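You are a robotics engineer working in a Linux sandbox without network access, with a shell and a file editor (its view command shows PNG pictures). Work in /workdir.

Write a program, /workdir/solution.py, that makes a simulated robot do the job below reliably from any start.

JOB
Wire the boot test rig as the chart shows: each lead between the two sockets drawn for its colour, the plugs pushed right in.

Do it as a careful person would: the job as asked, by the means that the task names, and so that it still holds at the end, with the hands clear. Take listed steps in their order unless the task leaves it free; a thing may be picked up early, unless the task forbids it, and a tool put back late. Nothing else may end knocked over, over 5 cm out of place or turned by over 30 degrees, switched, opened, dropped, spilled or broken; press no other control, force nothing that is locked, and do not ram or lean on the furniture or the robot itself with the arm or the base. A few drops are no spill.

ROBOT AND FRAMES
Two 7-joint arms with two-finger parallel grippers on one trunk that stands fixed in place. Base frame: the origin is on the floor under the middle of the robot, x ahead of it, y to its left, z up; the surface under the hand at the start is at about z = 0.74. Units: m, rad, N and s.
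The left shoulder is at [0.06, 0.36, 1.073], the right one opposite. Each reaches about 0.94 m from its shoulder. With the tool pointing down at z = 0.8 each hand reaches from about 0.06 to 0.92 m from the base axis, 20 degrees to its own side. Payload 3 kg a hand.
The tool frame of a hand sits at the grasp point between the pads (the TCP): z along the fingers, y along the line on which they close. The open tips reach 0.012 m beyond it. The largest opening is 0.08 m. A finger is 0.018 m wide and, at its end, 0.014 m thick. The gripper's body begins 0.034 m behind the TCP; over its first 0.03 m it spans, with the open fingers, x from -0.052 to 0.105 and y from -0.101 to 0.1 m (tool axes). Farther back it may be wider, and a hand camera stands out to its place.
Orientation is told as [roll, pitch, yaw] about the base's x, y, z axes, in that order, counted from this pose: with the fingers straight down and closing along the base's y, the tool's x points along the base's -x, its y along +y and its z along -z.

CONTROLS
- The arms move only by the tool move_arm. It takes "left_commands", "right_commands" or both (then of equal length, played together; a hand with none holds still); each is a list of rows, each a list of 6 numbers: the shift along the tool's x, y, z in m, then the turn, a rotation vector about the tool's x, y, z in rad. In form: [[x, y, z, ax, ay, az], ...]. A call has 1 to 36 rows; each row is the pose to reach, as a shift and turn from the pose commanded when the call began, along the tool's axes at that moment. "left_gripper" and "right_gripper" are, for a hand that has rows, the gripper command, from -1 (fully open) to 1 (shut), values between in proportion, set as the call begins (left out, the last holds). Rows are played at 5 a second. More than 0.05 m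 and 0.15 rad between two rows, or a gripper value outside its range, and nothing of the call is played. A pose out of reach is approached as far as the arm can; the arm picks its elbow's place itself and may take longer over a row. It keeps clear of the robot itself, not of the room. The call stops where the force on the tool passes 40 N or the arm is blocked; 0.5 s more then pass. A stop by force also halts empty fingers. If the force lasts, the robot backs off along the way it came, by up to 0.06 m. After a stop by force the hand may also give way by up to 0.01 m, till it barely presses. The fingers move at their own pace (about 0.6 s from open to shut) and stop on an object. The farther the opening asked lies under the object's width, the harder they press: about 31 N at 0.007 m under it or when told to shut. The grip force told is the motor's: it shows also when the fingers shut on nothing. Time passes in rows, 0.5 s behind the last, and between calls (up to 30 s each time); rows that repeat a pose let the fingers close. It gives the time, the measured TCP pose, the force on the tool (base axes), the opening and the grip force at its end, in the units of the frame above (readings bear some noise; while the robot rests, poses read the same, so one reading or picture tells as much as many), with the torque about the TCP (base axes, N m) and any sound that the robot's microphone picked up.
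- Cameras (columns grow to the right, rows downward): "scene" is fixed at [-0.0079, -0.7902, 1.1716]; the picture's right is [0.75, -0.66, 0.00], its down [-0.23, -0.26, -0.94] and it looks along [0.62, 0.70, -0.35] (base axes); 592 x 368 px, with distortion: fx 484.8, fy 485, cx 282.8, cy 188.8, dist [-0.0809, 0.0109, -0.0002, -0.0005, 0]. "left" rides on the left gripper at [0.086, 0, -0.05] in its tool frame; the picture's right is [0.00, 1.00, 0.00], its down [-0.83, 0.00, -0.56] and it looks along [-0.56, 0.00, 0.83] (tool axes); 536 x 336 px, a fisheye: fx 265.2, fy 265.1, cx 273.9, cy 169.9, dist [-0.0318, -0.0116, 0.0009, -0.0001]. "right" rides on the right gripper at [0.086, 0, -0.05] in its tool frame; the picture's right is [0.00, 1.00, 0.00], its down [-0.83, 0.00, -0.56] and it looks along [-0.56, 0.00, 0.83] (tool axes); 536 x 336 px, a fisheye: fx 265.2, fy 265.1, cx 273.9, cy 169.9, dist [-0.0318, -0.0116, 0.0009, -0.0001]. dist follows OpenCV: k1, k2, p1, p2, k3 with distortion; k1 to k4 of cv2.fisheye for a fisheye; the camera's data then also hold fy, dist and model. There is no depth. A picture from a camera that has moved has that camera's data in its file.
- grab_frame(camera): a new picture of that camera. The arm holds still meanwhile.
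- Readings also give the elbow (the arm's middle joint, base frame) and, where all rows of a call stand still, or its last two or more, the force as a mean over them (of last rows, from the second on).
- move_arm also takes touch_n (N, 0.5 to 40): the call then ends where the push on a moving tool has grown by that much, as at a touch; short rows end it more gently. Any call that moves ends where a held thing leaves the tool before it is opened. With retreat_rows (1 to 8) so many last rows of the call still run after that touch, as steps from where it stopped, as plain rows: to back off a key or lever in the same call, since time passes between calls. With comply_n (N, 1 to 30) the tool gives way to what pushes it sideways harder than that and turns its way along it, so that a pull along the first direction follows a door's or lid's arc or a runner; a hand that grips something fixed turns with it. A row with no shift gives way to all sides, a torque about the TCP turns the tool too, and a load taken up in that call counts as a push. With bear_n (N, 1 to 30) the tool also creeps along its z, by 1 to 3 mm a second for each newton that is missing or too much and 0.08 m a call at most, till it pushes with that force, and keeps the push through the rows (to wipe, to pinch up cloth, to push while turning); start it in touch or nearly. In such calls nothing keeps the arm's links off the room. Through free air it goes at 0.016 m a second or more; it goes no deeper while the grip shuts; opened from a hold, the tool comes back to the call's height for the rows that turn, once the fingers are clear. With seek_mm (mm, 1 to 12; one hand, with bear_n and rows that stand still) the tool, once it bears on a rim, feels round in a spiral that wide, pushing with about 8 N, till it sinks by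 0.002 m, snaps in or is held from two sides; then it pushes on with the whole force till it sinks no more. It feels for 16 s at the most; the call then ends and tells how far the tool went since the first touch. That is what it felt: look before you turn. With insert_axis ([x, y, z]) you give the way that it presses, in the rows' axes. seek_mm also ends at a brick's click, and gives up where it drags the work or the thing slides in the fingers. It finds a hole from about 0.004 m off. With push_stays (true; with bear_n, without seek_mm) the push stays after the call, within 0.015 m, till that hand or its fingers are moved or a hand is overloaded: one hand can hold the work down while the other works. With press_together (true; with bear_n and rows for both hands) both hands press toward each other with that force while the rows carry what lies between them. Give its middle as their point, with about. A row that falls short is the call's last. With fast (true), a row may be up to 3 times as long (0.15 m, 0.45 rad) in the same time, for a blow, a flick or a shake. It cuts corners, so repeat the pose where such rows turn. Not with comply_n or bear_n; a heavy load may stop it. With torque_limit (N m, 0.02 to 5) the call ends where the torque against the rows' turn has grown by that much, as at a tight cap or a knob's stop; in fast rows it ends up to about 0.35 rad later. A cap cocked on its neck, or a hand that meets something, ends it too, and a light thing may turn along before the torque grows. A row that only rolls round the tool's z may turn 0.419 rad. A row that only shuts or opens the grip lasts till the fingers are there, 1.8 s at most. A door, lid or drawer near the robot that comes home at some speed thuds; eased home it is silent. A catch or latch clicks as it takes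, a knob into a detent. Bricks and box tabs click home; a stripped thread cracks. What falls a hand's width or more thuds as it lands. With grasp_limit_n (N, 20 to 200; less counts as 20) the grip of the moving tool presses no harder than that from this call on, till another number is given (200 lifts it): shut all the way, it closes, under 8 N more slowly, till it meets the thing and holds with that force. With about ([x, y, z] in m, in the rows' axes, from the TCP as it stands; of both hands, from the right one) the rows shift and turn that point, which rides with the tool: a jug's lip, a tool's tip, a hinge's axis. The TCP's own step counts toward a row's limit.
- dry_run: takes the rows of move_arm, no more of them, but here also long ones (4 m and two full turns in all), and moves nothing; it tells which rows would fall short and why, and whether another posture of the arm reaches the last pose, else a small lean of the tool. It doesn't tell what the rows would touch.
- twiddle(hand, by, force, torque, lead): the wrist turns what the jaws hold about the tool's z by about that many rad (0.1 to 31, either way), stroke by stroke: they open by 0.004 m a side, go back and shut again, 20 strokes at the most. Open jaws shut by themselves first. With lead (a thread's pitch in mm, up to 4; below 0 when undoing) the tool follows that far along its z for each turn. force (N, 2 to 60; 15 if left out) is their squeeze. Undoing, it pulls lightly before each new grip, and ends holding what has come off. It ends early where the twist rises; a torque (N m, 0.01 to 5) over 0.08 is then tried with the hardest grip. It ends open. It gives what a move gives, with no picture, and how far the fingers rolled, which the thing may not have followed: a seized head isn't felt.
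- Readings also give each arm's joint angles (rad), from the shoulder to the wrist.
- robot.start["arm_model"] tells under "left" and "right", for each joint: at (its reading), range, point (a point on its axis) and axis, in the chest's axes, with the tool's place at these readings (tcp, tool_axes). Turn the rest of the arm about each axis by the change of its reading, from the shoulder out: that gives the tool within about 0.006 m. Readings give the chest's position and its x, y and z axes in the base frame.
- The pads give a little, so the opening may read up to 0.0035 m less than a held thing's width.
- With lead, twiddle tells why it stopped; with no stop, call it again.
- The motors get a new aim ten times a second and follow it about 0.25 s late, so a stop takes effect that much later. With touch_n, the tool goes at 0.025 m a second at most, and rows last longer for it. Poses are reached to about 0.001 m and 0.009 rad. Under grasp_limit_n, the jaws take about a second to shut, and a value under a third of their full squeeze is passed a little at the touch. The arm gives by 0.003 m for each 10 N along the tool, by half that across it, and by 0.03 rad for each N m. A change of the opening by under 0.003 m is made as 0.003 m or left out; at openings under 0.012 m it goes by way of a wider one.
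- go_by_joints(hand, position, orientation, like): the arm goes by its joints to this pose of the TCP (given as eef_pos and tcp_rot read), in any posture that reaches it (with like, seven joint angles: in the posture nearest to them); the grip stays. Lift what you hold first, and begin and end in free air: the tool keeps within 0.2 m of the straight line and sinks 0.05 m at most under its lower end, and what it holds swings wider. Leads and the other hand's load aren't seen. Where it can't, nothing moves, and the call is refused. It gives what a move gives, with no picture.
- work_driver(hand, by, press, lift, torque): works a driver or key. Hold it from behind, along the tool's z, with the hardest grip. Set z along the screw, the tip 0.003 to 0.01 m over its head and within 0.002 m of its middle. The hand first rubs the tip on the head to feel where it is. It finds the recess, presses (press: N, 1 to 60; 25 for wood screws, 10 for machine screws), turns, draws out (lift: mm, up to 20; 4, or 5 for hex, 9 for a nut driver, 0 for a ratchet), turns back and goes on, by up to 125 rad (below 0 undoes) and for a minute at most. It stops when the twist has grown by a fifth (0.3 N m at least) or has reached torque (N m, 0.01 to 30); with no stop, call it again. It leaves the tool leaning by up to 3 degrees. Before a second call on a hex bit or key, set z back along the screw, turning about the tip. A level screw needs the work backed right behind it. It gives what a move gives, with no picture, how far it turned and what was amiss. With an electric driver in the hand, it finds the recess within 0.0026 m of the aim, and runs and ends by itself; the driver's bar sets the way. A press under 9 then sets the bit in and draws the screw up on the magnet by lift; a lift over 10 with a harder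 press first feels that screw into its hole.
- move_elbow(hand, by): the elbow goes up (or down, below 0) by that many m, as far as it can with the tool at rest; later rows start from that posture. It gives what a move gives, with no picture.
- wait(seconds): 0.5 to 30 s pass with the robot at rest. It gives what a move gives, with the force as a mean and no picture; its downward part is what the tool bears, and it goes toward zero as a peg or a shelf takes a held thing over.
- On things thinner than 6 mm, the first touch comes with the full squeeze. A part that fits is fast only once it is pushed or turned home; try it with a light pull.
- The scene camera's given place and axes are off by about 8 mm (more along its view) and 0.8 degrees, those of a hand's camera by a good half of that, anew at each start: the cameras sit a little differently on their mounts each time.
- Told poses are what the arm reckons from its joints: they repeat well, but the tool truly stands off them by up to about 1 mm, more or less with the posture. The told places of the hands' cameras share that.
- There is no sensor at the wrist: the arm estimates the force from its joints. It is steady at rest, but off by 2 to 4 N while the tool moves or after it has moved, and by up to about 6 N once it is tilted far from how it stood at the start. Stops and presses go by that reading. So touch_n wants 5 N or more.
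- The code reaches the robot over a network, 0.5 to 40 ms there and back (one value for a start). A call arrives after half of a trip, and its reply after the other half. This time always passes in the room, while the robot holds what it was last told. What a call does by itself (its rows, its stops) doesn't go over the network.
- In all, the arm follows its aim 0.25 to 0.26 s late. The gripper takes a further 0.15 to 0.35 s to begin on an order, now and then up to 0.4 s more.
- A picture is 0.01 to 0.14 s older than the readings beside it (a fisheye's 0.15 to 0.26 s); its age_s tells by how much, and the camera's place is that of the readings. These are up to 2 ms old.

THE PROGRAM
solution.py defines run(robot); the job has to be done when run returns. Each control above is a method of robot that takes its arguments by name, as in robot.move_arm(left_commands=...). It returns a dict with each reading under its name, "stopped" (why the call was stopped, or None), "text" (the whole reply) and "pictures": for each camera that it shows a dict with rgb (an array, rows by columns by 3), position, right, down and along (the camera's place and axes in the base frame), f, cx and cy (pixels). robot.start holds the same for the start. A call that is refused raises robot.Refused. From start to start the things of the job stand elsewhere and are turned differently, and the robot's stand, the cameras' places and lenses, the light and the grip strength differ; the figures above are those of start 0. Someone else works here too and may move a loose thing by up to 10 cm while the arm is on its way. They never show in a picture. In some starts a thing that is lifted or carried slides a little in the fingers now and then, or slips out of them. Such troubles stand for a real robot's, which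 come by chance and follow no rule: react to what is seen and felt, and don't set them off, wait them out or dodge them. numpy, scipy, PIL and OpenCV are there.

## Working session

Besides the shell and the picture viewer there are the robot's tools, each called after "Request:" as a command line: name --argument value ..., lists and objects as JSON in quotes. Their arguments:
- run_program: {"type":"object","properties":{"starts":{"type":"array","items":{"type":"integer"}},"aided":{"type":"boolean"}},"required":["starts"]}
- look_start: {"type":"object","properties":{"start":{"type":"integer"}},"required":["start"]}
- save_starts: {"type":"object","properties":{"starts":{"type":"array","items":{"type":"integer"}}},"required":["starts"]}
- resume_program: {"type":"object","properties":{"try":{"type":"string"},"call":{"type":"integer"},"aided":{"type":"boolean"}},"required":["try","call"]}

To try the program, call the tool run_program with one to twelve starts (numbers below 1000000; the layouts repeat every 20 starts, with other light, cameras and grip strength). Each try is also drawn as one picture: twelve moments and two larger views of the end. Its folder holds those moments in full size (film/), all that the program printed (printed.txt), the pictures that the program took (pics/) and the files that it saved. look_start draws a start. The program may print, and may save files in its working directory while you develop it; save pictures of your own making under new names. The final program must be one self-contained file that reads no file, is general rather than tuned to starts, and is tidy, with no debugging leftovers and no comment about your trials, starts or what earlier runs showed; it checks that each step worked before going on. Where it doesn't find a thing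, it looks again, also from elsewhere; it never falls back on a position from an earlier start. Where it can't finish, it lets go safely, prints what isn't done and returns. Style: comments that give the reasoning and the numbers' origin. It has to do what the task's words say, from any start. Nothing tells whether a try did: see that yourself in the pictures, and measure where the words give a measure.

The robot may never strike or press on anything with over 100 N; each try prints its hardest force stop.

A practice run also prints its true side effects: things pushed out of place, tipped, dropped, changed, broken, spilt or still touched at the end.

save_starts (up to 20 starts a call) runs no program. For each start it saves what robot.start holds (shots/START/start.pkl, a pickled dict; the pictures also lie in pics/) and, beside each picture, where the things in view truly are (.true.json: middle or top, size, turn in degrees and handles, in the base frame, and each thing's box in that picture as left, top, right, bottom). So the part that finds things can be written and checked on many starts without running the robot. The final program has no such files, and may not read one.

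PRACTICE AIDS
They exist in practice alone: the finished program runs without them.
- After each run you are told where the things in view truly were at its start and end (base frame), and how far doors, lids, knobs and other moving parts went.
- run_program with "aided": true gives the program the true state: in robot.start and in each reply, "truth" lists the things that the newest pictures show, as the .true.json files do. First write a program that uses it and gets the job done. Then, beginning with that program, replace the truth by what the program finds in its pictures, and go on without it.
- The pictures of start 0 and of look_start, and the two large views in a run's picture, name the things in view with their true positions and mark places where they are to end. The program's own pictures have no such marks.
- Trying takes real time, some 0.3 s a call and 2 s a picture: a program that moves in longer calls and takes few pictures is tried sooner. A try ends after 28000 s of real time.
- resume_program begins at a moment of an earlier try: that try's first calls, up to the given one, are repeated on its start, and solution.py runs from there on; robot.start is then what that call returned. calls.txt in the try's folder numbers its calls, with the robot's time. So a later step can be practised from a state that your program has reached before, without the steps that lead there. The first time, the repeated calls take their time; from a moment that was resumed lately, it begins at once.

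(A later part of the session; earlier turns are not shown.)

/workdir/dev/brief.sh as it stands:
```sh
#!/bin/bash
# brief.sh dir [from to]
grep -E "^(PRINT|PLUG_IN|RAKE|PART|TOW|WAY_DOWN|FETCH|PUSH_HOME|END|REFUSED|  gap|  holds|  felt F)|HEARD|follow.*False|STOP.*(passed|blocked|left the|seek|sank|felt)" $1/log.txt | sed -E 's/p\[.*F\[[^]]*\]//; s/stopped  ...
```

```bash
cd /workdir; cat src/f_job.py
```

```text
# ----------------------------------------------------------------------------
# The job.
# ----------------------------------------------------------------------------

FLUSH = 0.002  # a plug that stands out less is home: twice the error of the measurement
DETENT = 0.0055  # a plug resists over its last 3.5 mm; the grip may be 2 mm off
PUSH_LIMIT = 35.0  # N: plugs take up to 25, friction adds to that, and the arm stops at 40
GLIDE_LIMIT = 12.0  # N before the detent, where only a wedged pin resists
GRIP_HOLDS = 18.0  # N; the pads slide along a plug from about 22
SIDE_GIVE = 0.00015  # m by which the arm gives to 1 N across the tool
RUBBING = 8.0  # N: a pin that runs free takes less
STALLS = 6  # so many steps without headway end a push
RESEAT = 6  # so many steps of a push undo the 1.5 mm by which a plug may creep out under a pull
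SLIDE = 0.04  # an instrument may slide back so far toward the rail: 1 cm under what the job allows
SURE = 0.8  # plugs in plain view score 0.9 to 1.2, doubled cables up to 0.75
NEARER_HAND = {"black": "left", "red": "right", "yellow": "left", "white": "right"}
SUNK = 0.0018  # a light tap takes a pin 2.5 mm or more into its socket; on the rim, taps agree to 0.5 mm
# Taps, in mm to the left and up. A socket takes a pin that is 1.2 mm off, and the height is the less sure.
TAPS = ((4.5, 0), (0, 0), (0, 2), (0, -2), (-1.8, 1), (1.8, 1), (-1.8, -1), (1.8, -1), (0, 4), (0, -4),
        (-1.8, 3), (1.8, 3), (-1.8, -3), (1.8, -3), (-3.6, 0), (3.6, -2), (-3.6, -2), (0, -6), (0, 6))
DROOP = 0.0007  # by so much the arm sinks when it begins to push

# A loose plug with the two maps that show it, and the sockets that it may go to.
Sighting = namedtuple("Sighting", "overview bench plug sockets")


class Job:
    def __init__(self, robot):
        self.rig = Rig()
        self.hands = {side: Hand(robot, side, self.rig) for side in ("left", "right")}
        self.hand = self.hands["right"]
        self.pushed = set()  # the sockets whose plug has snapped in or stood a full push
        self.latched = set()  # the sockets whose plug has snapped in or held against a pull
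        self.unplugged = []  # a socket for each try to take its plug out again
        self.home = set()  # the sockets whose plug was seen to sit flush
        self.slid = dict.fromkeys(CASES, 0.0)  # how far back the pushes have moved each instrument
        self.tried = []  # (means, place) of each try at the present plug

    def use(self, hand):
        """One hand works at a time; the other waits aside."""
        if hand is not self.hand:
            self.hand.park()
            self.hand = hand

    # --- Looking -------------------------------------------------------------

    def find_instruments(self, names):
        """Searches from over the bench's middle, then from other sides; returns the pictures."""
        views, missing = [], list(names)
        for x, y in ((0.38, -0.03), (0.45, 0.10), (0.30, -0.18), (0.50, -0.10), (0.30, 0.15)):
            views.append(self.hand.look_from(np.array([x, y, 1.05]), 0.0, np.radians(12)))
            missing = [name for name in missing if not self.rig.search(views[-1], name)]
            if not missing:
                return views
        raise Setback(f"not found: {', '.join(missing)}")

    def calibrate(self, hand):
        """Pictures from above and from three sides tell the camera's turn from its shift."""
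        self.use(hand)
        for _ in range(3):
            views = self.find_instruments(CASES)
            middle, yaw = self.rig.point("ammeter", -0.08 * hand.sign, SOCKET_HEIGHT), self.rig.front()[1]
            views.append(hand.look_from(middle - 0.15 * heading(yaw) + 0.26 * UP, yaw, np.radians(-20)))
            for turn in (0.8, 0.0, -0.8):
                way = yaw + turn * hand.sign
                views.append(hand.look_from(middle - 0.15 * heading(way) + 0.16 * UP, way, np.radians(8)))
            if self.rig.calibrate(views, hand.mount) < 0.5:
                self.rig.learn_faces(views)
                return
            hand.mount[:] = 0
        raise Setback(f"the {hand.side} camera can't be calibrated")

    def overview(self):
        """Maps the bench from its front edge to the panels, and follows the instruments."""
        middle, yaw = self.rig.front()
        view = self.hand.look_from(middle + turned(yaw) @ [-0.23, 0.0, 0.35], yaw, np.radians(-10))
        self.hand.unwind()
        for name in CASES:
            self.rig.follow(view, name)
        return BenchMap(view, self.rig, middle - 0.16 * heading(yaw), 0.24, 0.42)

    def close_view(self, point):
        """Maps the bench from straight over a point, where a thing's height does not shift it."""
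        yaw = self.rig.front()[1]
        view = self.hand.look_from(point + turned(yaw) @ [-0.02, 0.0, 0.23], yaw, np.radians(-22))
        return BenchMap(view, self.rig, point, 0.18, 0.22)

    def order(self):
        """The order of the leads, so that a wired one covers as little of the loose ones as may be.

        Yet a lead that lies on another goes before it, or it would be dragged off the bench.
        """
        overview = self.overview()

        def lies_on(light, dark):
            contacts = overview.contacts(light, dark)
            return len(contacts) and self.close_view(np.median(contacts, axis=0)).lies_on(light, dark)

        right = ["white", "red"] if lies_on("white", "red") else ["red", "white"]
        if lies_on("yellow", "black"):
            after_red = right.index("red") + 1
            return [*right[:after_red], "yellow", "black", *right[after_red:]]
        return ["black", *right, "yellow"]

    def sight_plugs(self, colour, count):
        """Looks closely at up to so many loose plugs in turn, first at the one farther from the panels."""
        overview = self.overview()
        plugs = overview.plugs(colour)
        middle, yaw = self.rig.front()
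        for out, left in ((0.07, 0.0), (0.07, 0.17), (0.07, -0.17), (0.22, 0.3), (0.22, -0.3), (0.25, 0.0)):
            if plugs and plugs[0].score > SURE:
                break
            plugs = distinct(plugs + self.close_view(middle + turned(yaw) @ [-out, left, 0.0]).plugs(colour))
        for rough in sorted(plugs[:count], key=lambda plug: (plug.score < SURE, plug.middle @ heading(yaw))):
            bench = self.close_view(rough.middle)
            near = [plug for plug in bench.plugs(colour) if np.linalg.norm(plug.middle - rough.middle) < 0.025]
            # A coil of cable may pass for a half hidden plug: after three vain tries, only a sure one counts.
            if near and (near[0].score > SURE or len(self.tried) < 3):
                others = [plug for plug in plugs[:count] if plug is not rough]
                yield Sighting(overview, bench, near[0], self.sockets_for(near[0], others))

    def sight_cable_ends(self, colour):
        """Looks closely at the places where a cable goes out of sight toward a loose plug."""
        overview = self.overview()
        for rough in overview.cable_ends(colour):
            bench = self.close_view(rough.cable[10])
            near = [end for end in bench.cable_ends(colour) if np.linalg.norm(end.middle - rough.middle) < 0.05]
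            yield Sighting(overview, *((bench, near[0]) if near else (overview, rough)), self.unwired(colour))

    def sockets_for(self, plug, others):
        """The lead's empty sockets, the better one for this plug first."""
        sockets = self.unwired(plug.colour)
        # The lead keeps its U: seen along the pins, the left plug goes to the left socket.
        if others and (others[0].middle - plug.middle) @ turned(plug.yaw)[:, 1] > 0:
            return sockets[::-1]
        return sockets

    def gap(self, socket, colour):
        """How far the plug stands out of this socket, or None.

        A cable may cross one line of sight, so there are three. They come
        from aside, so that a plug that lies under the socket doesn't count.
        """
        gaps = []
        for back, left in ((0.12, 0.05), (0.12, -0.05), (0.08, 0.03)):
            mouth, yaw = self.rig.mouth(socket)
            view = self.hand.look_from(mouth + turned(yaw) @ [-back, left * self.hand.sign, 0.17], yaw, np.radians(-5))
            self.follow(view, socket)
            gaps += {plug_gap(view, self.rig, socket, colour)} - {None}
            if gaps and (min(gaps) < FLUSH or socket not in self.pushed):
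                break
        return min(gaps, default=None)

    def follow(self, view, socket):
        if not self.rig.follow(view, socket[0]):
            raise Setback(f"the {socket[0]} is not in sight")

    # --- Taking a plug -------------------------------------------------------

    def reachable(self, plans):
        """The first plan whose first two poses a hand reaches, or None. That hand is then the one in use."""
        for hand in sorted(self.hands.values(), key=lambda hand: hand is not self.hand) if plans else ():
            self.use(hand)
            for plan in plans:
                if hand.reaches(*plan[:2]):
                    return plan
        return None

    def choose(self, means, plans, apart):
        """The same among the plans that begin so far from earlier tries, which would fail in the same way."""
        fresh = (plan for plan in plans
                 if all(means != tried or np.linalg.norm(plan[0][:2] - place) > apart for tried, place in self.tried))
        plan = self.reachable(list(islice(fresh, 6)))
        if plan:
            self.tried.append((means, plan[0][:2]))
        return plan

    def lower(self, pose, opening):
        """Brings the fingers down to a pose; slowly from the height at which the hand could meet something."""
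        hand = self.hand
        pose = hand.wound(pose)
        hand.go(*hand.way_over(pose), rest=1, **hand.fingers(opening))
        hand.go(pose, step=CREEP, touch_n=TOUCH)

    def touch_down(self, pose, opening, height=-0.006):
        """Sinks to this height, or till it feels the bench or a cable on it. Returns the height."""
        hand = self.hand
        self.lower(raised(pose, 0.014), opening)
        hand.move(hand.wound(raised(pose, height)), step=0.0012, touch_n=LIGHT_TOUCH)
        hand.ease(-UP)
        height = hand.pose()[2] - pose[2]
        if height > 0.0065:
            raise Setback("a finger came down on something thicker than a cable")
        return height

    def let_go(self, opening):
        """Opens the fingers and draws them up. If they are held back, they open wider.

        The hand then also backs off by more than a knob's length: after following
        an instrument that slid, it may be rubbing on the neighbour's panel.
        """
        hand = self.hand
        hand.set_opening(opening)
        if hand.move(hand.over(hand.pose()), step=CREEP, touch_n=SNAG):
            hand.set_opening(min(opening + 0.015, FULL_OPENING))
            hand.move(self.off_panels(hand.pose(), 0.02), step=CREEP, touch_n=SNAG)
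            hand.move(hand.over(hand.pose()), step=CREEP, touch_n=SNAG)
        self.withdraw()

    def off_panels(self, pose, by):
        return pose - np.r_[by * heading(self.rig.front()[1]), 0, 0]

    def withdraw(self):
        """Rises slowly till no wired lead could follow: one that hangs on a finger would drag the instruments.

        If one holds the hand back, moves along the jaws' line, each way in turn, strip it off.
        """
        hand = self.hand
        low = hand.pose()
        for left in (0.0, 0.08, -0.08, 0.16, -0.16):
            if left:
                hand.move(low, low + np.r_[left * turned(low[3])[:, 1], 0, 0], step=CREEP, touch_n=SNAG)
            over = hand.over(hand.pose())
            high = np.r_[over[0] - 0.04, over[1], TABLE_Z + LOOP_HEIGHT, over[3:]]  # a stretched arm can't rise
            if hand.move(over, high, step=CREEP, touch_n=SNAG, **hand.fingers(FULL_OPENING)) in (None, OUT_OF_REACH):
                return
        hand.move(low, step=CREEP, touch_n=SNAG)
        raise Caught(f"a lead hangs on the {hand.side} hand")

    def lay_down(self, pose):
        """Lets go 4 mm over the bench, a cable's thickness. Slowly at the end: the plug may get under the fingers.

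        The jaws open wide, since a cable that springs up between them would hang on the ledge over a pad.
        """
        hand = self.hand
        pose = hand.wound(pose)
        # A lead that has stopped the hand is not pulled any farther.
        if hand.reply["stopped"] or hand.move(*hand.way_over(pose), step=CREEP, touch_n=SNAG):
            pose = self.way_down(pose[2])
        if not hand.move(raised(pose, 0.018), step=CREEP, touch_n=SNAG):
            hand.move(raised(pose, 0.004), step=0.0015, touch_n=LIGHT_TOUCH)
        hand.ease(-UP)
        if hand.pose()[2] > pose[2] + 0.0055:  # fingers that stand on something would ride up on it as they open
            hand.move(raised(hand.pose(), 0.003), step=CREEP)
        self.let_go(FULL_OPENING)

    def way_down(self, height):
        """Where a lead that holds the hand back can be laid: under it, or as far before that as the hand needs."""
        pose = self.hand.pose()
        pose[2] = height
        while self.rig.hand_clearance(pose, FULL_OPENING) < HAND_GAP:
            pose = self.off_panels(pose, 0.005)
        self.hand.move(raised(pose, max(self.hand.pose()[2] - height, 0.018)), step=CREEP, touch_n=SNAG)
        return pose

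    def rake(self, sighting):
        """Draws a plug away from the panels if the hand has no room over it; says whether it did."""
        _, bench, plug, _ = sighting
        plan = grip_clearance(self.rig, plug) < HAND_GAP and self.choose("rake", rakes(bench, plug), 0.012)
        if not plan:
            return False
        hand, (start, end) = self.hand, plan
        self.touch_down(start, 0.0)
        stroke = raised(hand.pose(), 0.001)
        hand.move(stroke, stroke + end - start, step=CREEP, touch_n=TOUCH)
        # Away from the plug before rising, so as not to roll it.
        hand.move(advanced(raised(hand.pose(), 0.004), 0.004), step=0.01)
        self.let_go(0.0)
        return True

    def part(self, sighting):
        """Pushes a plug off another one that lies beside it; says whether it did."""
        _, bench, plug, _ = sighting
        plan = self.choose("part", partings(bench, plug), 0.004)
        if not plan:
            return False
        hand, start = self.hand, self.hand.wound(plan[0])
        top = raised(start, SHAPES[plug.colour].height)
        self.lower(raised(top, 0.004), 0.0)
        hand.move(raised(top, -0.004), step=0.0012, touch_n=LIGHT_TOUCH)  # the groove takes 3 mm of the edge
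        hand.move(raised(start + plan[1] - plan[0], 0.003), step=0.002, touch_n=TOUCH)
        self.let_go(0.0)
        return True

    def tow(self, sighting, pinches):
        """Pinches a plug or its cable and lays it down elsewhere; says whether it did."""
        overview, bench, plug, sockets = sighting
        plan = self.choose("tow", tows(overview, plug, sockets[0], pinches(bench, plug)), 0.03)
< truncated lines 290-339 >
...  push, left, up = hand.push(turned(yaw))
            # Still beyond home under a hard push: the fingers are sliding along the plug, toward the panel.
            if stalls == STALLS or short < (-0.001 if push > GRIP_HOLDS else -0.005):
                break
            ahead = min(0.003, ((PUSH_LIMIT if short < DETENT else GLIDE_LIMIT) - push) * GIVE)
            # An instrument turns as it slides; the hand turns with it, by what exceeds the error of a sighting.
            turn = np.clip(yaw - aimed, -0.04, 0.04) if abs(yaw - aimed) > 0.02 else 0.0
            aimed += turn
            twist = SHAPES[colour].twist if push > RUBBING else 0.0
            last = hand.snapped  # the snap comes 1 mm before the end, so one more step follows it
            if hand.shove(turned(yaw) @ [ahead, -SIDE_GIVE * left, -SIDE_GIVE * up], turn, twist, mouth) or last:
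                break
            stalls = stalls + 1 if (stalls or ahead < 0.001) and self.short_of(socket, reach) > short - 0.0005 else 0
        hand.ease(heading(hand.pose()[3]))
        if hand.snapped or stalls == STALLS and self.short_of(socket, reach) < FLUSH:
            self.pushed.add(socket)
        if hand.snapped:
            self.latched.add(socket)
        return hand.snapped or self.short_of(socket, reach) < DETENT

    def holds(self, socket, colour, twist=0.0):
        """Draws an instrument forward by the gripped plug, 6 mm at least; says whether the plug stayed in."""
        hand, name = self.hand, socket[0]
        self.follow_slide(socket)
        hand.snapped = False
        reach, goal = self.short_of(socket, 0.0), min(SLIDE / 2, self.slid[name] - 3 * FLUSH)
        for _ in range(20):
            mouth, yaw = self.rig.mouth(socket)
            push, left, up = hand.push(turned(yaw))
            if self.slid[name] < goal or -push > GRIP_HOLDS:
                break
            hand.shove(turned(yaw) @ [-0.003, -SIDE_GIVE * left, -SIDE_GIVE * up], twist=twist, pivot=mouth)
            self.follow_slide(socket)
            if self.short_of(socket, reach) > FLUSH:
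                return False
        hand.ease(-heading(hand.pose()[3]))
        self.press(socket, colour, reach, RESEAT)
        return True

    def draw_back(self, socket, colour):
        """Returns an instrument that has slid far. A plug stiff enough to push it also holds enough to draw it."""
        if self.slid[socket[0]] < SLIDE or socket not in self.pushed:
            return
        self.follow_slide(socket)
        reach = self.short_of(socket, 0.0)
        if self.holds(socket, colour):
            return
        if self.short_of(socket, reach) < 2 * FLUSH:  # still in its detent: no second snap will end this push
            self.press(socket, colour, reach, RESEAT + 3)
        else:
            self.latched.discard(socket)
            self.press(socket, colour, reach)

    def back_out(self, socket, colour):
        """Draws a pin that has not latched out of its socket, twisting it in case it is wedged."""
        hand, (mouth, yaw) = self.hand, self.rig.mouth(socket)
        hand.shove(-0.02 * heading(yaw), twist=SHAPES[colour].twist, pivot=mouth)
        hand.move(advanced(hand.pose(), -0.02), step=CREEP)

    def feel_in(self, home, shape):
        """Taps round the aim till the pin goes in deeper than on the rim, which the first tap finds.

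        Returns how much sooner than expected the pin met the rim, or None if it found no way in.
        """
        hand = self.hand
        waiting, depths = list(TAPS), {}
        while waiting:
            tap = waiting.pop(0)
            aim = home + np.r_[turned(home[3]) @ [0.0, *tap] / 1000, 0, 0]
            clear = advanced(aim, min(depths.values()) - 0.003 if depths else -shape.pin - 0.007)
            if depths:
                hand.go(advanced(hand.pose(), (clear - hand.pose())[:3] @ heading(home[3])), clear, step=0.004, rest=1)
            else:
                hand.go(clear, step=CREEP, rest=1, touch_n=TOUCH)
            hand.move(advanced(aim, 0.003), step=0.001, touch_n=LIGHT_TOUCH)
            depths[tap] = (hand.pose() - home)[:3] @ heading(home[3])
            deepest = max(depths, key=depths.get)
            # Eight taps tell the rim to 0.2 mm: then a tight pin that has got only into the chamfer shows, too.
            entered = min(depths.values()) + SUNK if len(depths) < 8 else np.median([*depths.values()]) + 0.0013
            if hand.snapped or depths[tap] > entered:
                on_rim = [depth for depth in depths.values() if depth < depths[tap]]
                return -shape.pin - np.median(on_rim) if on_rim else 0.0
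            if depths[deepest] > entered:
                del depths[deepest]
                waiting.insert(0, deepest)
        return None

    def level_pin(self, socket, home):
        """A socket found well over the aim shows a plug that lay nose down, tipped over its body's front edge."""
        pose, mouth = self.hand.pose(), self.rig.mouth(socket)[0]
        tilt = min((pose[2] - home[2] - 0.0005) / BANANA.pin, 0.2)  # at 0.25 the pin would lie on the bench
        if tilt > 0.09:  # less may be the error of the socket's height
            swung = mouth + Rotation.from_rotvec(-tilt * turned(pose[3])[:, 1]).apply(pose[:3] - mouth)
            self.hand.move(np.r_[swung, pose[3], pose[4] + tilt], step=0.001, touch_n=TOUCH)

    def insert(self, socket, colour, low):
        """Carries a plug that sits so low in the fingers to its socket, and pushes it in."""
        hand, shape = self.hand, SHAPES[colour]
        hand.go(*hand.way_over(self.socket_pose(socket, colour, 0.08)), step=CREEP, touch_n=SNAG, rest=2)
        self.check_hold(colour)
        self.follow(hand.view(), socket)
        # A second look from near by, where the arm's error is that of the push.
        hand.go(hand.wound(raised(self.socket_pose(socket, colour, 0.045), 0.03)), step=0.015, rest=2)
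        self.follow(hand.view(), socket)
        home = hand.wound(raised(self.socket_pose(socket, colour), low + DROOP))
        hand.go(advanced(home, -shape.pin - 0.015), step=CREEP, touch_n=TOUCH)
        self.check_hold(colour)
        hand.snapped = False
        sooner = self.feel_in(home, shape)
        if sooner is not None:
            self.level_pin(socket, home)
        if sooner is None or not self.press(socket, colour, GRIP_BACK + sooner):
            self.back_out(socket, colour)
            raise Setback(f"the {colour} plug did not go into its socket")
        self.draw_back(socket, colour)
        self.rig.filled.add(socket)
        self.let_go(opening_for(shape.width) + 0.003)

    def push_home(self, socket, colour, gap):
        """Shuts the fingers round the sleeve, where they bear on the body's shoulder and can't slide."""
        mouth, yaw = self.rig.mouth(socket)
        shape = SHAPES[colour]
        edge = tool_axes(yaw, LEAN) @ [-FINGER_WIDTH / 2, 0.0, FINGER_TIP]  # the tips' front edge
        sag = 0.4 * min(gap, 0.008)  # the tail of a plug that is part way in hangs down
        pose = np.r_[mouth - edge - heading(yaw) * (gap + shape.length + 0.002) - sag * UP, yaw, LEAN]
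        if not self.reachable([(pose, advanced(pose, gap + 0.01))]):
            raise Setback(f"no hand reaches the {colour} plug")
        self.lower(pose, 0.024)
        if self.hand.set_opening(0.0) < 0.001:
            self.forget(socket)
            raise Setback(f"the fingers find no {colour} plug at the socket")
        self.hand.snapped = False
        self.press(socket, colour, edge @ heading(yaw) + shape.length)
        self.let_go(0.024)

    def unplug(self, socket, colour, gap):
        """Takes a plug out of its socket and lays it down, unless it holds fast; says whether it came out."""
        self.unplugged.append(socket)
        shape = SHAPES[colour]
        rest = grip_pose(resting_place(self.overview(), colour, socket))
        grip = self.socket_pose(socket, colour, gap)
        if not self.reachable([(grip, rest)]):
            raise Setback(f"no hand reaches the {colour} plug")
        self.lower(grip, opening_for(shape.width))
        self.hand.set_opening(0.0)
        if self.holds(socket, shape.twist):
            self.let_go(opening_for(shape.width) + 0.003)
            return False
        self.back_out(socket, colour)
        self.lay_down(rest)
        return True

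    def forget(self, socket):
        for sockets in (self.rig.filled, self.pushed, self.latched):
            sockets.discard(socket)

    def push_flush(self, socket, colour):
        """Pushes a plug that stands out or has not stood a push, twice at the most; returns its gap."""
        for pushes_left in (2, 1, 0):
            gap = self.gap(socket, colour)
            if gap is None:
                self.forget(socket)
                raise Setback(f"the {colour} plug is not in its socket")
            self.rig.filled.add(socket)
            if gap < FLUSH and socket in self.pushed or not pushes_left:
                return gap
            self.push_home(socket, colour, max(gap, 0.0035))

    def check_socket(self, socket, colour):
        """A plug is home if it looks flush, and has snapped in or holds against a pull.

        One that does neither after a full push may have a cable caught between it and the
        panel. It is plugged in anew, twice at the most; after that, it stays if it looks flush.
        """
        self.home.discard(socket)
        gap = self.push_flush(socket, colour)
        if socket not in self.latched and self.unplugged.count(socket) < 2:
            if self.unplug(socket, colour, gap):
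                raise Setback(f"the {colour} plug did not snap in")
            if gap < FLUSH:  # else it is only wedged
                self.latched.add(socket)
            gap = self.push_flush(socket, colour)
        if gap >= FLUSH or socket not in self.pushed:
            raise Setback(f"the {colour} plug stands out by {1000 * gap:.0f} mm")
        self.home.add(socket)

    def plug_in(self, sighting, room=ROOM):
        """Takes a plug from where it lies to a socket; says whether it could be gripped there."""
        overview, bench, plug, sockets = sighting
        colour = plug.colour
        plan = self.choose("grip", ((grip, self.socket_pose(socket, colour, -SLIDE), free, socket)
                                    for grip, free in grips(bench, plug, room) for socket in sockets), 0.012)
        if not plan:
            return False
        hand, (grip, _, free, socket) = self.hand, plan
        height = self.touch_down(grip, opening_for(SHAPES[colour].width))
        hand.set_opening(0.0)
        self.check_hold(colour)
        try:
            if free is not grip:
                hand.go(hand.pose() + free - grip, step=CREEP, touch_n=TOUCH)
            # Up to 2 mm, the height is the arm's error; beyond that, a finger stood on a cable.
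            self.insert(socket, colour, height if height > 0.002 else 0.0)
        except Setback:
            self.lay_down(grip_pose(resting_place(overview, colour, socket)))
            raise
        self.tried.clear()
        self.check_socket(socket, colour)
        return True

    def advance(self, colour):
        """One step toward wiring this lead; says whether there was any to take."""
        sockets = self.unwired(colour)
        for socket in self.rig.filled.intersection(sockets):
            self.check_socket(socket, colour)
            return True
        sightings = []
        for sighting in self.sight_plugs(colour, len(sockets)):
            if self.plug_in(sighting):
                return True
            sightings.append(sighting)
        from_under, by_body, by_neck, by_cable, by_any = (partial(self.tow, pinches=pinches) for pinches in (
            underpass_pinches, body_pinches, partial(cable_pinches, farthest=NECK), cable_pinches,
            partial(cable_pinches, room=0.0)))
        # A pinched cable may keep a kink, and any tow swings the lead's other plug about if that is loose.
        gentle = (from_under, by_body, by_neck, self.part)
        gentle = (self.rake, *gentle) if len(sockets) == 2 else (*gentle, self.rake)
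        # The last two put up with a finger that comes down on another cable.
        rough = (by_cable, partial(self.plug_in, room=0.0), by_any)
        return (any(step(sighting) for means in (gentle, rough) for sighting in sightings for step in means)
                or any(self.tow(sighting, pinches=blind_pinches) for sighting in self.sight_cable_ends(colour)))

    def recover(self):
        """Lets go of anything and rises, so that the next step starts afresh."""
        if self.hand.pose()[2] < TABLE_Z + TRAVEL_HEIGHT - 0.005:
            self.let_go(0.025)

    def attempt(self, step, *arguments):
        """What the step returns; True after a setback, since another try may help."""
        try:
            return step(*arguments)
        except (Setback, self.hand.robot.Refused) as setback:
            print(f"Trying again: {setback}")
            self.recover()
            return True

    def unwired(self, colour):
        return [socket for socket in CHART[colour] if socket not in self.home]

    def wire_lead(self, colour):
        """Up to ten steps. If there seems to be none to take, it looks once more."""
        self.tried.clear()
        for step in range(10):
            if not self.unwired(colour):
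                return
            if step == 0:
                self.use(self.hands[NEARER_HAND[colour]])
            if not any(self.attempt(self.advance, colour) for _ in range(2)):
                return

    def wire(self):
        for hand in self.hands.values():
            self.calibrate(hand)
        order = self.order()
        # A lead that resists is left for the next round: by then the others lie differently.
        for _ in range(3):
            for colour in order:
                self.wire_lead(colour)
            # Work on one lead may have loosened another.
            for colour, sockets in CHART.items():
                for socket in self.rig.filled.intersection(sockets):
                    self.attempt(self.check_socket, socket, colour)
            if not any(map(self.unwired, CHART)):
                return

    def finish(self):
        """Does as much of the job as can be done, and takes the hand away."""
        try:
            self.wire()
        except (Setback, self.hand.robot.Refused) as setback:
            print(f"Giving up: {setback}")
            self.recover()
        self.hand.park()


def run(robot):
    job = Job(robot)
    try:
        job.finish()
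    except Caught as caught:
        print(f"Stopping with the jaws open: {caught}")
    missing = [f"{colour} into {' '.join(socket)}" for colour, sockets in CHART.items()
               for socket in sockets if socket not in job.home & job.latched]
    print("Not done: " + ", ".join(missing) if missing else "All eight plugs are home.")
```

```bash
cd /workdir; sed -i 's/if self.holds(socket, shape.twist):/if self.holds(socket, colour, shape.twist):/' src/f_job.py; sed -n 286,342p src/f_job.py; dev/brief.sh runs/053_start9007 | cut -c1-170 | head -90
```

```text
    def tow(self, sighting, pinches):
        """Pinches a plug or its cable and lays it down elsewhere; says whether it did."""
        overview, bench, plug, sockets = sighting
        plan = self.choose("tow", tows(overview, plug, sockets[0], pinches(bench, plug)), 0.03)
        if not plan:
            return False
        pinch, release, width = plan
        # A body is taken over the top of any cable beside it.
        self.touch_down(pinch, opening_for(width), CABLE_WIDTH + 0.0005 if width > CABLE_WIDTH else -0.006)
        if not 0.001 < self.hand.set_opening(0.0) < width + 0.0015:
            raise Setback("the fingers missed the lead, or caught another one too")
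        for wired in self.rig.filled.intersection(CHART[plug.colour]):
            span = self.rig.mouth(wired)[0] - pinch[:3]
            if span @ heading(self.rig.front()[1]) > 0.18:  # so far out, it may be too taut to rise straight up
                self.hand.move(raised(self.hand.pose() + np.r_[0.2 * span, 0, 0], 0.05), step=CREEP, touch_n=SNAG)
        self.lay_down(release)
        return True

    # --- Plugging in ---------------------------------------------------------

    def socket_pose(self, socket, colour, back=0.0):
        """The pose at which a gripped plug's body is so far before its socket."""
        mouth, yaw = self.rig.mouth(socket)
        return advanced(on_bench(mouth - UP * SHAPES[colour].height / 2, yaw, LEAN), -GRIP_BACK - back)

    def check_hold(self, colour):
        """The pads give 1 to 3.5 mm; a cable caught beside the plug, or a flat plug's roll, adds more."""
        if not -0.0035 < self.hand.reading("gripper_width") - SHAPES[colour].width < 0.0:
            raise Setback(f"the {colour} plug is not held properly")

    def short_of(self, socket, reach):
        """How far the TCP, which is home at reach from the panel, still has to go."""
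        mouth, yaw = self.rig.mouth(socket)
        return (mouth - self.hand.pose()[:3]) @ heading(yaw) - reach

    def follow_slide(self, socket):
        """Follows an instrument that the hand is moving, and adds up how far back it has gone."""
        name = socket[0]
        before = self.rig.poses[name]
        self.rig.follow(self.hand.view(), name, sliding=True)
        self.slid[name] += (self.rig.poses[name] - before)[:2] @ heading(before[2])[:2]

    def press(self, socket, colour, reach, steps=60):
        """Pushes the plug on till it snaps in; says whether it got as far as the detent.

        The arm sags sideways under a push, and that wedges a pin: so each step gives
        way to the side load, and a pin that rubs all the same is twisted to and fro.
        """
        hand, stalls, aimed = self.hand, 0, self.rig.mouth(socket)[1]
        for _ in range(steps):
            if self.short_of(socket, reach) < -0.001:
                self.follow_slide(socket)
            short, (mouth, yaw) = self.short_of(socket, reach), self.rig.mouth(socket)
            push, left, up = hand.push(turned(yaw))
            # Still beyond home under a hard push: the fingers are sliding along the plug, toward the panel.
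            if stalls == STALLS or short < (-0.001 if push > GRIP_HOLDS else -0.005):
                break

PRINT order red yellow black white
RAKE <red [0.593, -0.139] 97 s1.15 n50>  right 
PLUG_IN <red [0.563, -0.139] 104 s1.15 n50>  right (supply +) +snap@130.7
PLUG_IN <red [0.655, -0.121] -9 s0.95 n26>  right (ammeter A) +snap@194.7
PLUG_IN <yellow [0.476, 0.051] -120 s1.14 n48>  left (dock +) +snap@281.1
TOW <yellow [0.521, 0.009] -140 s1.07 n50> underpass left 
TOW <yellow [0.583, -0.018] -170 s0.68 n17> {'room': 0.0} left 
! a finger came down on something thicker than a cable
TOW <yellow [0.579, -0.011] -164 s1.05 n17> body left 
TOW <yellow [0.625, -0.082] 109 s0.00 n72> blind left 
! the fingers missed the lead, or caught another one too
RAKE <black [0.607, -0.022] -101 s1.11 n45>  left 
PLUG_IN <black [0.547, -0.026] -98 s1.19 n46>  left (supply -) +snap@594.4
TOW <black [0.586, -0.024] -74 s1.18 n46> body left 
PLUG_IN <black [0.561, -0.222] -23 s0.98 n39>  right (dock -) +snap@720.9
TOW <white [0.475, -0.148] 87 s1.11 n45> body right 
WAY_DOWN 0.7520
PLUG_IN <white [0.474, -0.149] 89 s1.13 n45>  right (supply USB) back +snap@849.4
TOW <white [0.553, -0.142] 74 s1.13 n47> underpass right 
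PLUG_IN <white [0.501, -0.084] 56 s1.14 n50>  right (dock USB) +snap@969.8
PRINT Not done: yellow into ammeter COM
END sim 1118.4 calls 513 cpu 60
```

```bash
cd /workdir; cat src/e_plan.py; cat dev/pics.py dev/gp.py dev/brief.sh dev/sh.sh
```

```text
# ----------------------------------------------------------------------------
# Where the fingers can go.
# ----------------------------------------------------------------------------

HAND_GAP = 0.006  # hand to instrument: three times the error of their poses
ROOM = 0.001  # finger to another lead: one cell of the map
CORNER = 0.02  # of the fingers' ground: so little of another plug is just pushed aside
CABLE_WIDTH = 0.004
NECK = 0.072  # so much of a pinched cable is stiff enough to carry its plug ahead of it

# way: in which the lead runs toward its pin there; behind: how far that is from the plug's middle.
Pinch = namedtuple("Pinch", "pose way width behind")


def opening_for(width):
    return width + 2 * SIDE_GAP


def on_bench(place, yaw, lean):
    """The pose with the finger tips on a place on the bench."""
    return np.r_[place + UP * tip_drop(lean), yaw, lean]


def grip_pose(plug):
    return advanced(on_bench(plug.middle, plug.yaw, LEAN), SHAPES[plug.colour].length / 2 - GRIP_BACK)


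def grip_clearance(rig, plug):
    return rig.hand_clearance(grip_pose(plug), opening_for(SHAPES[plug.colour].width))


def pinch_ground(width, front=0.009):
    """Points (ahead, left) that two open fingers stand on or sweep. Their outer 2 mm just nudge a cable aside."""
    half = opening_for(width) / 2 + FINGER_THICKNESS - 0.002
    return lattice((-0.01, front), (-half, half), step=0.002)


def nose_ground(shape):
    """The same round the part of a plug that stands out before the fingers."""
    half = shape.width / 2 + 0.005
    return lattice((0.0, shape.length / 2 + shape.pin), (-half, half), step=0.002)


def room_at(bench, plug, ground):
    """How near anything else comes to this ground round a plug."""
    return bench.read(bench.free_room(plug, 10), placed(ground, (*plug.middle[:2], plug.yaw))).min()


def lies_open(bench, plug):
    """Whether no cable lies across a plug, and the fingers keep off the other plugs, all but a corner."""
    ground = placed(pinch_ground(SHAPES[plug.colour].width), (*plug.middle[:2], plug.yaw))
    return not bench.is_crossed(plug) and bench.read(bench.other_plugs(plug), ground).mean() < CORNER


def grips(bench, plug, room):
    """(grip, pose to lift from), if the plug can be gripped. It is first drawn out from under what lies at its nose."""
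    shape, grip = SHAPES[plug.colour], grip_pose(plug)
    free = grip if room_at(bench, plug, nose_ground(shape)) >= ROOM else raised(advanced(grip, -0.03), 0.003)
    # The front halves of the leaning tips are higher than a cable.
    if (room_at(bench, plug, pinch_ground(shape.width, front=0.002)) >= room and lies_open(bench, plug)
            and all(bench.rig.hand_clearance(pose, opening_for(shape.width)) > HAND_GAP for pose in (grip, free))):
        yield grip, free


def pinches_at(rig, place, way, width, behind):
    """The pinches for which the hand has room at a place on a lead."""
    for turn, lean in ((0.0, 0.0), (np.pi, 0.0), (0.0, LEAN), (np.pi, LEAN)):
        pose = advanced(on_bench(place, way + turn, lean), -FINGER_TIP * np.sin(lean))
        if rig.hand_clearance(pose, opening_for(width)) > HAND_GAP:
            yield Pinch(pose, way, width, behind)


def body_pinches(bench, plug):
    """Pinches on a plug's body; cables beside it don't matter."""
    if lies_open(bench, plug):
        yield from pinches_at(bench.rig, plug.middle, plug.yaw, SHAPES[plug.colour].width, 0.0)


def cable_pinches(bench, plug, farthest=0.25, room=ROOM):
    """Pinches on its cable, the nearest first, from where the fingers are clear of the sleeve."""
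    for k in range(7, min(len(plug.cable) - 2, 1 + int(farthest / TRACE_STEP))):
        place, way = plug.cable[k], np.arctan2(*(plug.cable[k - 2] - plug.cable[k + 2])[1::-1])
        ground = placed(pinch_ground(CABLE_WIDTH), (*place[:2], way))
        in_view = bench.read(bench.open_top, ground).mean() > 0.9
        if in_view and bench.read(bench.free_room(plug, k + 10), ground).min() >= room:
            yield from pinches_at(bench.rig, place, way, CABLE_WIDTH, k * TRACE_STEP)


def underpass_pinches(bench, plug):
    """Pinches beyond where the cable runs under other leads. Lifted from this side, it would wind round them."""
    underpass = bench.last_underpass(plug, 0.12)
    if underpass:
        yield from (pinch for pinch in cable_pinches(bench, plug, 0.2) if pinch.behind > underpass)


def blind_pinches(bench, end):
    """Pinches near where a cable goes out of sight. Its plug, hidden or hanging, is taken to be 12 cm farther on."""
    return (pinch._replace(behind=pinch.behind + 0.12) for pinch in cable_pinches(bench, end, 0.15))


def tows(overview, plug, socket, pinches):
    """(pinch, release, width) of ways to lay a plug down before its socket, or to drag it from where it lies.

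    A lifted cable straightens, so its plug comes down in line with the fingers.
    """
    for pose, way, width, behind in islice(pinches, 40):
        if behind > NECK:
            rest = trailing_place(overview, plug, pose, behind)
        else:
            rest = resting_place(overview, plug.colour, socket, behind)
        release = np.r_[rest.middle[:2] - behind * heading(rest.yaw)[:2], pose[2], pose[3] + rest.yaw - way, pose[4]]
        in_view = overview.read(overview.seen, rest.middle[None, None]).all()
        if in_view and overview.rig.hand_clearance(release, FULL_OPENING) > HAND_GAP:
            yield pose, release, width


def trailing_place(bench, plug, pinch, behind):
    """The freest place, past a pinch that is so far behind a plug, to which the plug can trail after the fingers."""
    away = np.arctan2(*(pinch[:2] - plug.middle[:2])[::-1])
    far, turn = np.array([(far, turn) for far in np.linspace(0.0, 0.14, 8) for turn in np.linspace(-1.6, 1.6, 17)]).T
    ways = np.c_[np.cos(away + turn), np.sin(away + turn)]
    lands, releases = (pinch[:2] + ways * (far + trail)[:, None] for trail in (0.0, behind))
    ground = placed(lattice((-0.03, 0.03), (-0.02, 0.02), step=0.005), np.c_[lands, away + turn])
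    room = bench.read(bench.free_room(plug, len(plug.cable)) * bench.bench, ground).min(1)
    # The hand has room from 11 cm before the panels on. The bench ends at 28 cm, and the plug may land 5 cm off.
    middle, yaw = bench.rig.front()
    outs = (middle[:2] - np.array([lands, releases])) @ heading(yaw)[:2]
    trespass = abs(outs - np.clip(outs, 0.11, [[0.22], [0.26]])).max(0)
    for socket in bench.rig.filled.intersection(CHART[plug.colour]):  # 6 cm of slack stay toward a wired end
        span = np.linalg.norm(releases - bench.rig.mouth(socket)[0][:2], axis=1)
        trespass += np.maximum(span + behind + 0.06 - LEAD_LENGTHS[plug.colour], 0.0)
    best = (np.minimum(room, 0.02) - 0.006 * abs(turn) - 0.03 * far - trespass).argmax()
    return Plug(plug.colour, np.r_[lands[best], TABLE_Z], away + turn[best] + np.pi, 0.0, None)


def rakes(bench, plug):
    """(start, end) of strokes with shut fingers that draw a plug away from the panels."""
    rig = bench.rig
    yaw = rig.nearest_heading(plug.middle)
    room = bench.free_room(plug, 0)
    sole = lattice((-0.009, 0.009), (-FINGER_THICKNESS, FINGER_THICKNESS), step=0.002)
    body = plug.middle + lattice((-1, 1), step=0.2) * heading(plug.yaw) * SHAPES[plug.colour].length / 2
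    # Behind the body's middle, the stroke also turns the pin toward the panels.
    for k in (3, 4, 5, 2, 6, 8, 10, 12, 0):
        for beyond in (0.020, 0.025, 0.030) if k < len(plug.cable) else ():
            place = plug.cable[k] + beyond * heading(yaw)
            ground = placed(sole, (*place[:2], yaw))
            to_body = np.linalg.norm(ground[0][:, None] - body[:, :2], axis=2).min() - SHAPES[plug.colour].width / 2
            if min(bench.read(room, ground).min(), to_body) < 0.003:
                continue
            for lean in (0.0, LEAN):
                start = advanced(on_bench(place, yaw, lean), -FINGER_TIP * np.sin(lean))
                # Half the hand's width and 2 cm: from there a plug can be gripped at any heading.
                short = 0.121 - rig.clearance(plug.cable[k][None])
                end = advanced(start, -np.clip(short, 0.015, 0.07) - (beyond - 0.013))
                if all(rig.hand_clearance(pose, 0.0) > HAND_GAP for pose in np.linspace(start, end, 4)):
                    yield start, end


def partings(bench, plug):
    """(start, end) of strokes that push a plug sideways off another one, by twice a finger's thickness.

    The lowest edge of the shut, leaning fingers fits into the groove between the two plugs.
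    """
    width, stroke = SHAPES[plug.colour].width, 2 * FINGER_THICKNESS
    ground = pinch_ground(width)
    crowd = bench.read(bench.other_plugs(plug), placed(ground, (*plug.middle[:2], plug.yaw)))[0]
    way = plug.yaw - np.copysign(np.pi / 2, crowd @ ground[:, 1])
    if crowd.mean() < CORNER or not bench.read(bench.bench, (plug.middle + stroke * heading(way))[None, None]).all():
        return
    edge = FINGER_WIDTH / 2 * np.cos(LEAN) - FINGER_TIP * np.sin(LEAN)  # from the TCP, toward where the hand leans
    for yaw, lean in ((way + np.pi, LEAN), (way, -LEAN)):
        start = on_bench(plug.middle - (width / 2 + 0.0005 + edge) * heading(way), yaw, lean)
        end = start + np.r_[stroke * heading(way), 0, 0]
        if all(bench.rig.hand_clearance(pose, 0.0) > HAND_GAP for pose in (start, end)):
            yield start, end


def resting_place(bench, colour, socket, behind=0.0):
    """The freest place before a socket to lay a plug down, with so much bench behind it."""
    mouth, yaw = bench.rig.mouth(socket)
    # Not far from the lead's other socket: a stretched cable rolls the plug over or pulls it back.
    midway = bench.rig.midway(colour)
    mouth = midway + np.clip(mouth - midway, -0.06, 0.06)
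    spots = np.array([(out, left, turn) for turn in np.linspace(-0.6, 0.6, 5)
                      for out, left in lattice((0.10, 0.22 - behind), (-0.15, 0.15), step=0.01)])
    poses = np.c_[placed(spots[:, :2] * [-1, 1], (*mouth[:2], yaw))[0], yaw + spots[:, 2]]
    ground = np.vstack([pinch_ground(SHAPES[colour].width), nose_ground(SHAPES[colour])])
    room = bench.read(bench.free_room() * bench.bench, placed(ground[::3], poses)).min(1)
    # Room beyond 2 cm is of no use; 10 cm of way count as much as 8 mm of it.
    worth = np.minimum(room, 0.02) - 0.08 * np.hypot(spots[:, 0] - 0.13, spots[:, 1]) - 0.004 * abs(spots[:, 2])
    # A loop that hangs over the edge may pull the plug after it. The wrist, 15 cm behind
    # a plug at the grip, is bent to its limit if that is within 0.29 m of a shoulder.
    loop, wrist = np.moveaxis(placed(np.array([[-0.09, 0.0], [-0.15, 0.0]]), poses), 1, 0)
    worth -= 0.01 * (bench.read(bench.bench, loop[None])[0] < 1)
    worth -= 0.01 * (np.linalg.norm(abs(wrist) - SHOULDER, axis=1) < 0.29)
    for x, y, way in poses[np.argsort(-worth)]:
        plug = Plug(colour, np.array([x, y, TABLE_Z]), way, 0.0, None)
        if grip_clearance(bench.rig, plug) > 3 * HAND_GAP:
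            return plug
    raise Setback("there is no place to lay the plug down")
# pics.py out dir cols scale n...
import pickle,cv2,numpy as np,glob,sys
out,dr,cols,sc=sys.argv[1],sys.argv[2],int(sys.argv[3]),float(sys.argv[4]); ims=[]
for n in sys.argv[5:]:
    f=glob.glob(f'{dr}/s{int(n):03d}_*.pkl')[0]; d=pickle.load(open(f,'rb')); im=cv2.resize(d['pic']['rgb'][::-1,::-1,::-1].copy(),None,fx=sc,fy=sc,interpolation=cv2.INTER_CUBIC); cv2.putText(im,f.split('/')[-1][:-4],(4,16),0,0.5,(0,255,0),1); ims.append(im)
ims+=[ims[0]*0]*(-len(ims)%cols)
cv2.imwrite(out,np.vstack([np.hstack(ims[k:k+cols]) for k in range(0,len(ims),cols)]))
# gp.py dir socket-name label colour n... : rectified strips of plug_gap
exec(open('/workdir/dev/lib.py').read())
dr,name,label,colour=sys.argv[1:5]; ims=[]
for n in sys.argv[5:]:
    f=glob.glob(f'{dr}/s{int(n):03d}_*.pkl')[0]; d=pickle.load(open(f,'rb')); rig=Rig(); rig.__dict__.update(d['rig']); rig.faces={n:Face(*f) for n,f in rig.faces.items()}
    v=View(d['pic'],d['mount'],0.08); rig.follow(v,name); g=plug_gap(v,rig,(name,label),colour)
    out,side=np.meshgrid(np.arange(-0.005,0.055,0.00025),np.arange(-0.015,0.0151,0.00025),indexing='ij')
    im=np.clip(v.colours(rig.point(name,CASES[name].marks[label].right+side,SOCKET_HEIGHT,out))*1.3,0,255).astype(np.uint8)[...,::-1].copy()
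    for o in (0,SHAPES[colour].length): im[int((o+0.005)/0.00025),::4]=(0,255,0)
    cv2.putText(im,f'{n} {None if g is None else round(g*1000,1)}',(2,12),0,0.4,(0,0,255),1); ims.append(im)
cv2.imwrite('/tmp/a.png',np.hstack(ims))
#!/bin/bash
# brief.sh dir [from to]
grep -E "^(PRINT|PLUG_IN|RAKE|PART|TOW|WAY_DOWN|FETCH|PUSH_HOME|END|REFUSED|  gap|  holds|  felt F)|HEARD|follow.*False|STOP.*(passed|blocked|left the|seek|sank|felt)" $1/log.txt | sed -E 's/p\[.*F\[[^]]*\]//; s/stopped in row//; s/the force on the tool passed its limit at/LIMIT/; s/\(the readings.*//; s/ err [^>]*>/>/; s/PRINT Trying again:/!/; s/ \(\(.*\)\)//; s/ 0\.001 / /; s/the force on the tool changed.*/touch/; s/_pinches//; s/..farthest.: 0.07./neck/; s/ 0\.0(04|12|16)0$//' | awk '/^  gap/{split($0,a,"-> "); v=a[2]+0; if(a[2]!~/^None/ && v<0.002)next} /HEARD snap/{printf " +snap@%s",$2; next} {printf "\n%s",substr($0,1,100)} END{print ""}' | sed -n "${2:-1},${3:-50}p"
#!/bin/bash
# sh.sh dir from to [width]
sed -n "$2,$3p" /workdir/runs/$1/log.txt | sed -E 's/ T\[[^]]*\]//; s/\{.touch_n.: /t/; s/ +/ /g; s/ \((left|right)\): touch//; s/ [0-9]+\.[0-9] [lr] n/ n/; s/([[ -])0\./\1./g; s/, /,/g' | cut -c1-${4:-120}
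```

```bash
cd /workdir; grep -nE "PIC|^(PRINT|PLUG_IN|RAKE|PART|TOW)" runs/053_start9007/log.txt | awk '/PIC/{printf " %s",$4; next}{printf "\n%s",substr($0,1,50)}' | cut -c1-400 | sed -n 5,22p; ls runs/053_start9007 | grep -v pkl
```

```text
131:PLUG_IN <red [0.655, -0.121] -9 s0.95 n26> ((a s022_right_insert s023_right_insert s024_right_gap s025_left_overview s026_left_close_view
184:PLUG_IN <yellow [0.476, 0.051] -120 s1.14 n48> s027_left_insert s028_left_insert s029_left_press s030_left_gap s031_left_overview s032_left_close_view
238:TOW <yellow [0.521, 0.009] -140 s1.07 n50> ((a s033_left_overview s034_left_close_view
271:TOW <yellow [0.583, -0.018] -170 s0.68 n17> ((
276:PRINT Trying again: a finger came down on some s035_left_overview s036_left_close_view
293:TOW <yellow [0.579, -0.011] -164 s1.05 n17> (( s037_left_overview s038_left_close_view s039_left_overview s040_left_close_view
340:TOW <yellow [0.625, -0.082] 109 s0.00 n72> ((a
346:PRINT Trying again: the fingers missed the lea s041_left_overview s042_left_close_view s043_left_overview s044_left_close_view s045_left_overview s046_left_close_view s047_left_overview s048_left_close_view s049_left_overview s050_left_close_view s051_left_close_view
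426:RAKE <black [0.607, -0.022] -101 s1.11 n45> (( s052_left_overview s053_left_close_view
448:PLUG_IN <black [0.547, -0.026] -98 s1.19 n46>  s054_left_insert s055_left_insert s056_left_press s057_left_gap s058_left_overview s059_left_close_view
507:TOW <black [0.586, -0.024] -74 s1.18 n46> ((do s060_left_overview s061_left_close_view
537:PLUG_IN <black [0.561, -0.222] -23 s0.98 n39>  s062_right_insert s063_right_insert s064_right_gap s065_right_overview s066_right_close_view s067_right_close_view
594:TOW <white [0.475, -0.148] 87 s1.11 n45> ((sup s068_right_overview s069_right_close_view
620:PLUG_IN <white [0.474, -0.149] 89 s1.13 n45> ( s070_right_insert s071_right_insert s072_right_gap s073_right_overview s074_right_close_view
673:TOW <white [0.553, -0.142] 74 s1.13 n47> ((doc s075_right_overview s076_right_close_view
698:PLUG_IN <white [0.501, -0.084] 56 s1.14 n50> ( s077_right_insert s078_right_insert s079_right_gap s080_right_gap s081_right_gap s082_right_gap s083_right_gap s084_right_gap s085_right_gap s086_right_gap s087_left_overview s088_left_close_view s089_left_overview s090_left_close_view s091_left_overview s092_left_close_view s093_left_overview s094_left_close_view s095_left_gap s096_left_gap s097_
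973:PRINT Not done: yellow into ammeter COM
calls.txt
film
film.png
log.txt
pics
printed.txt
solution.py
```

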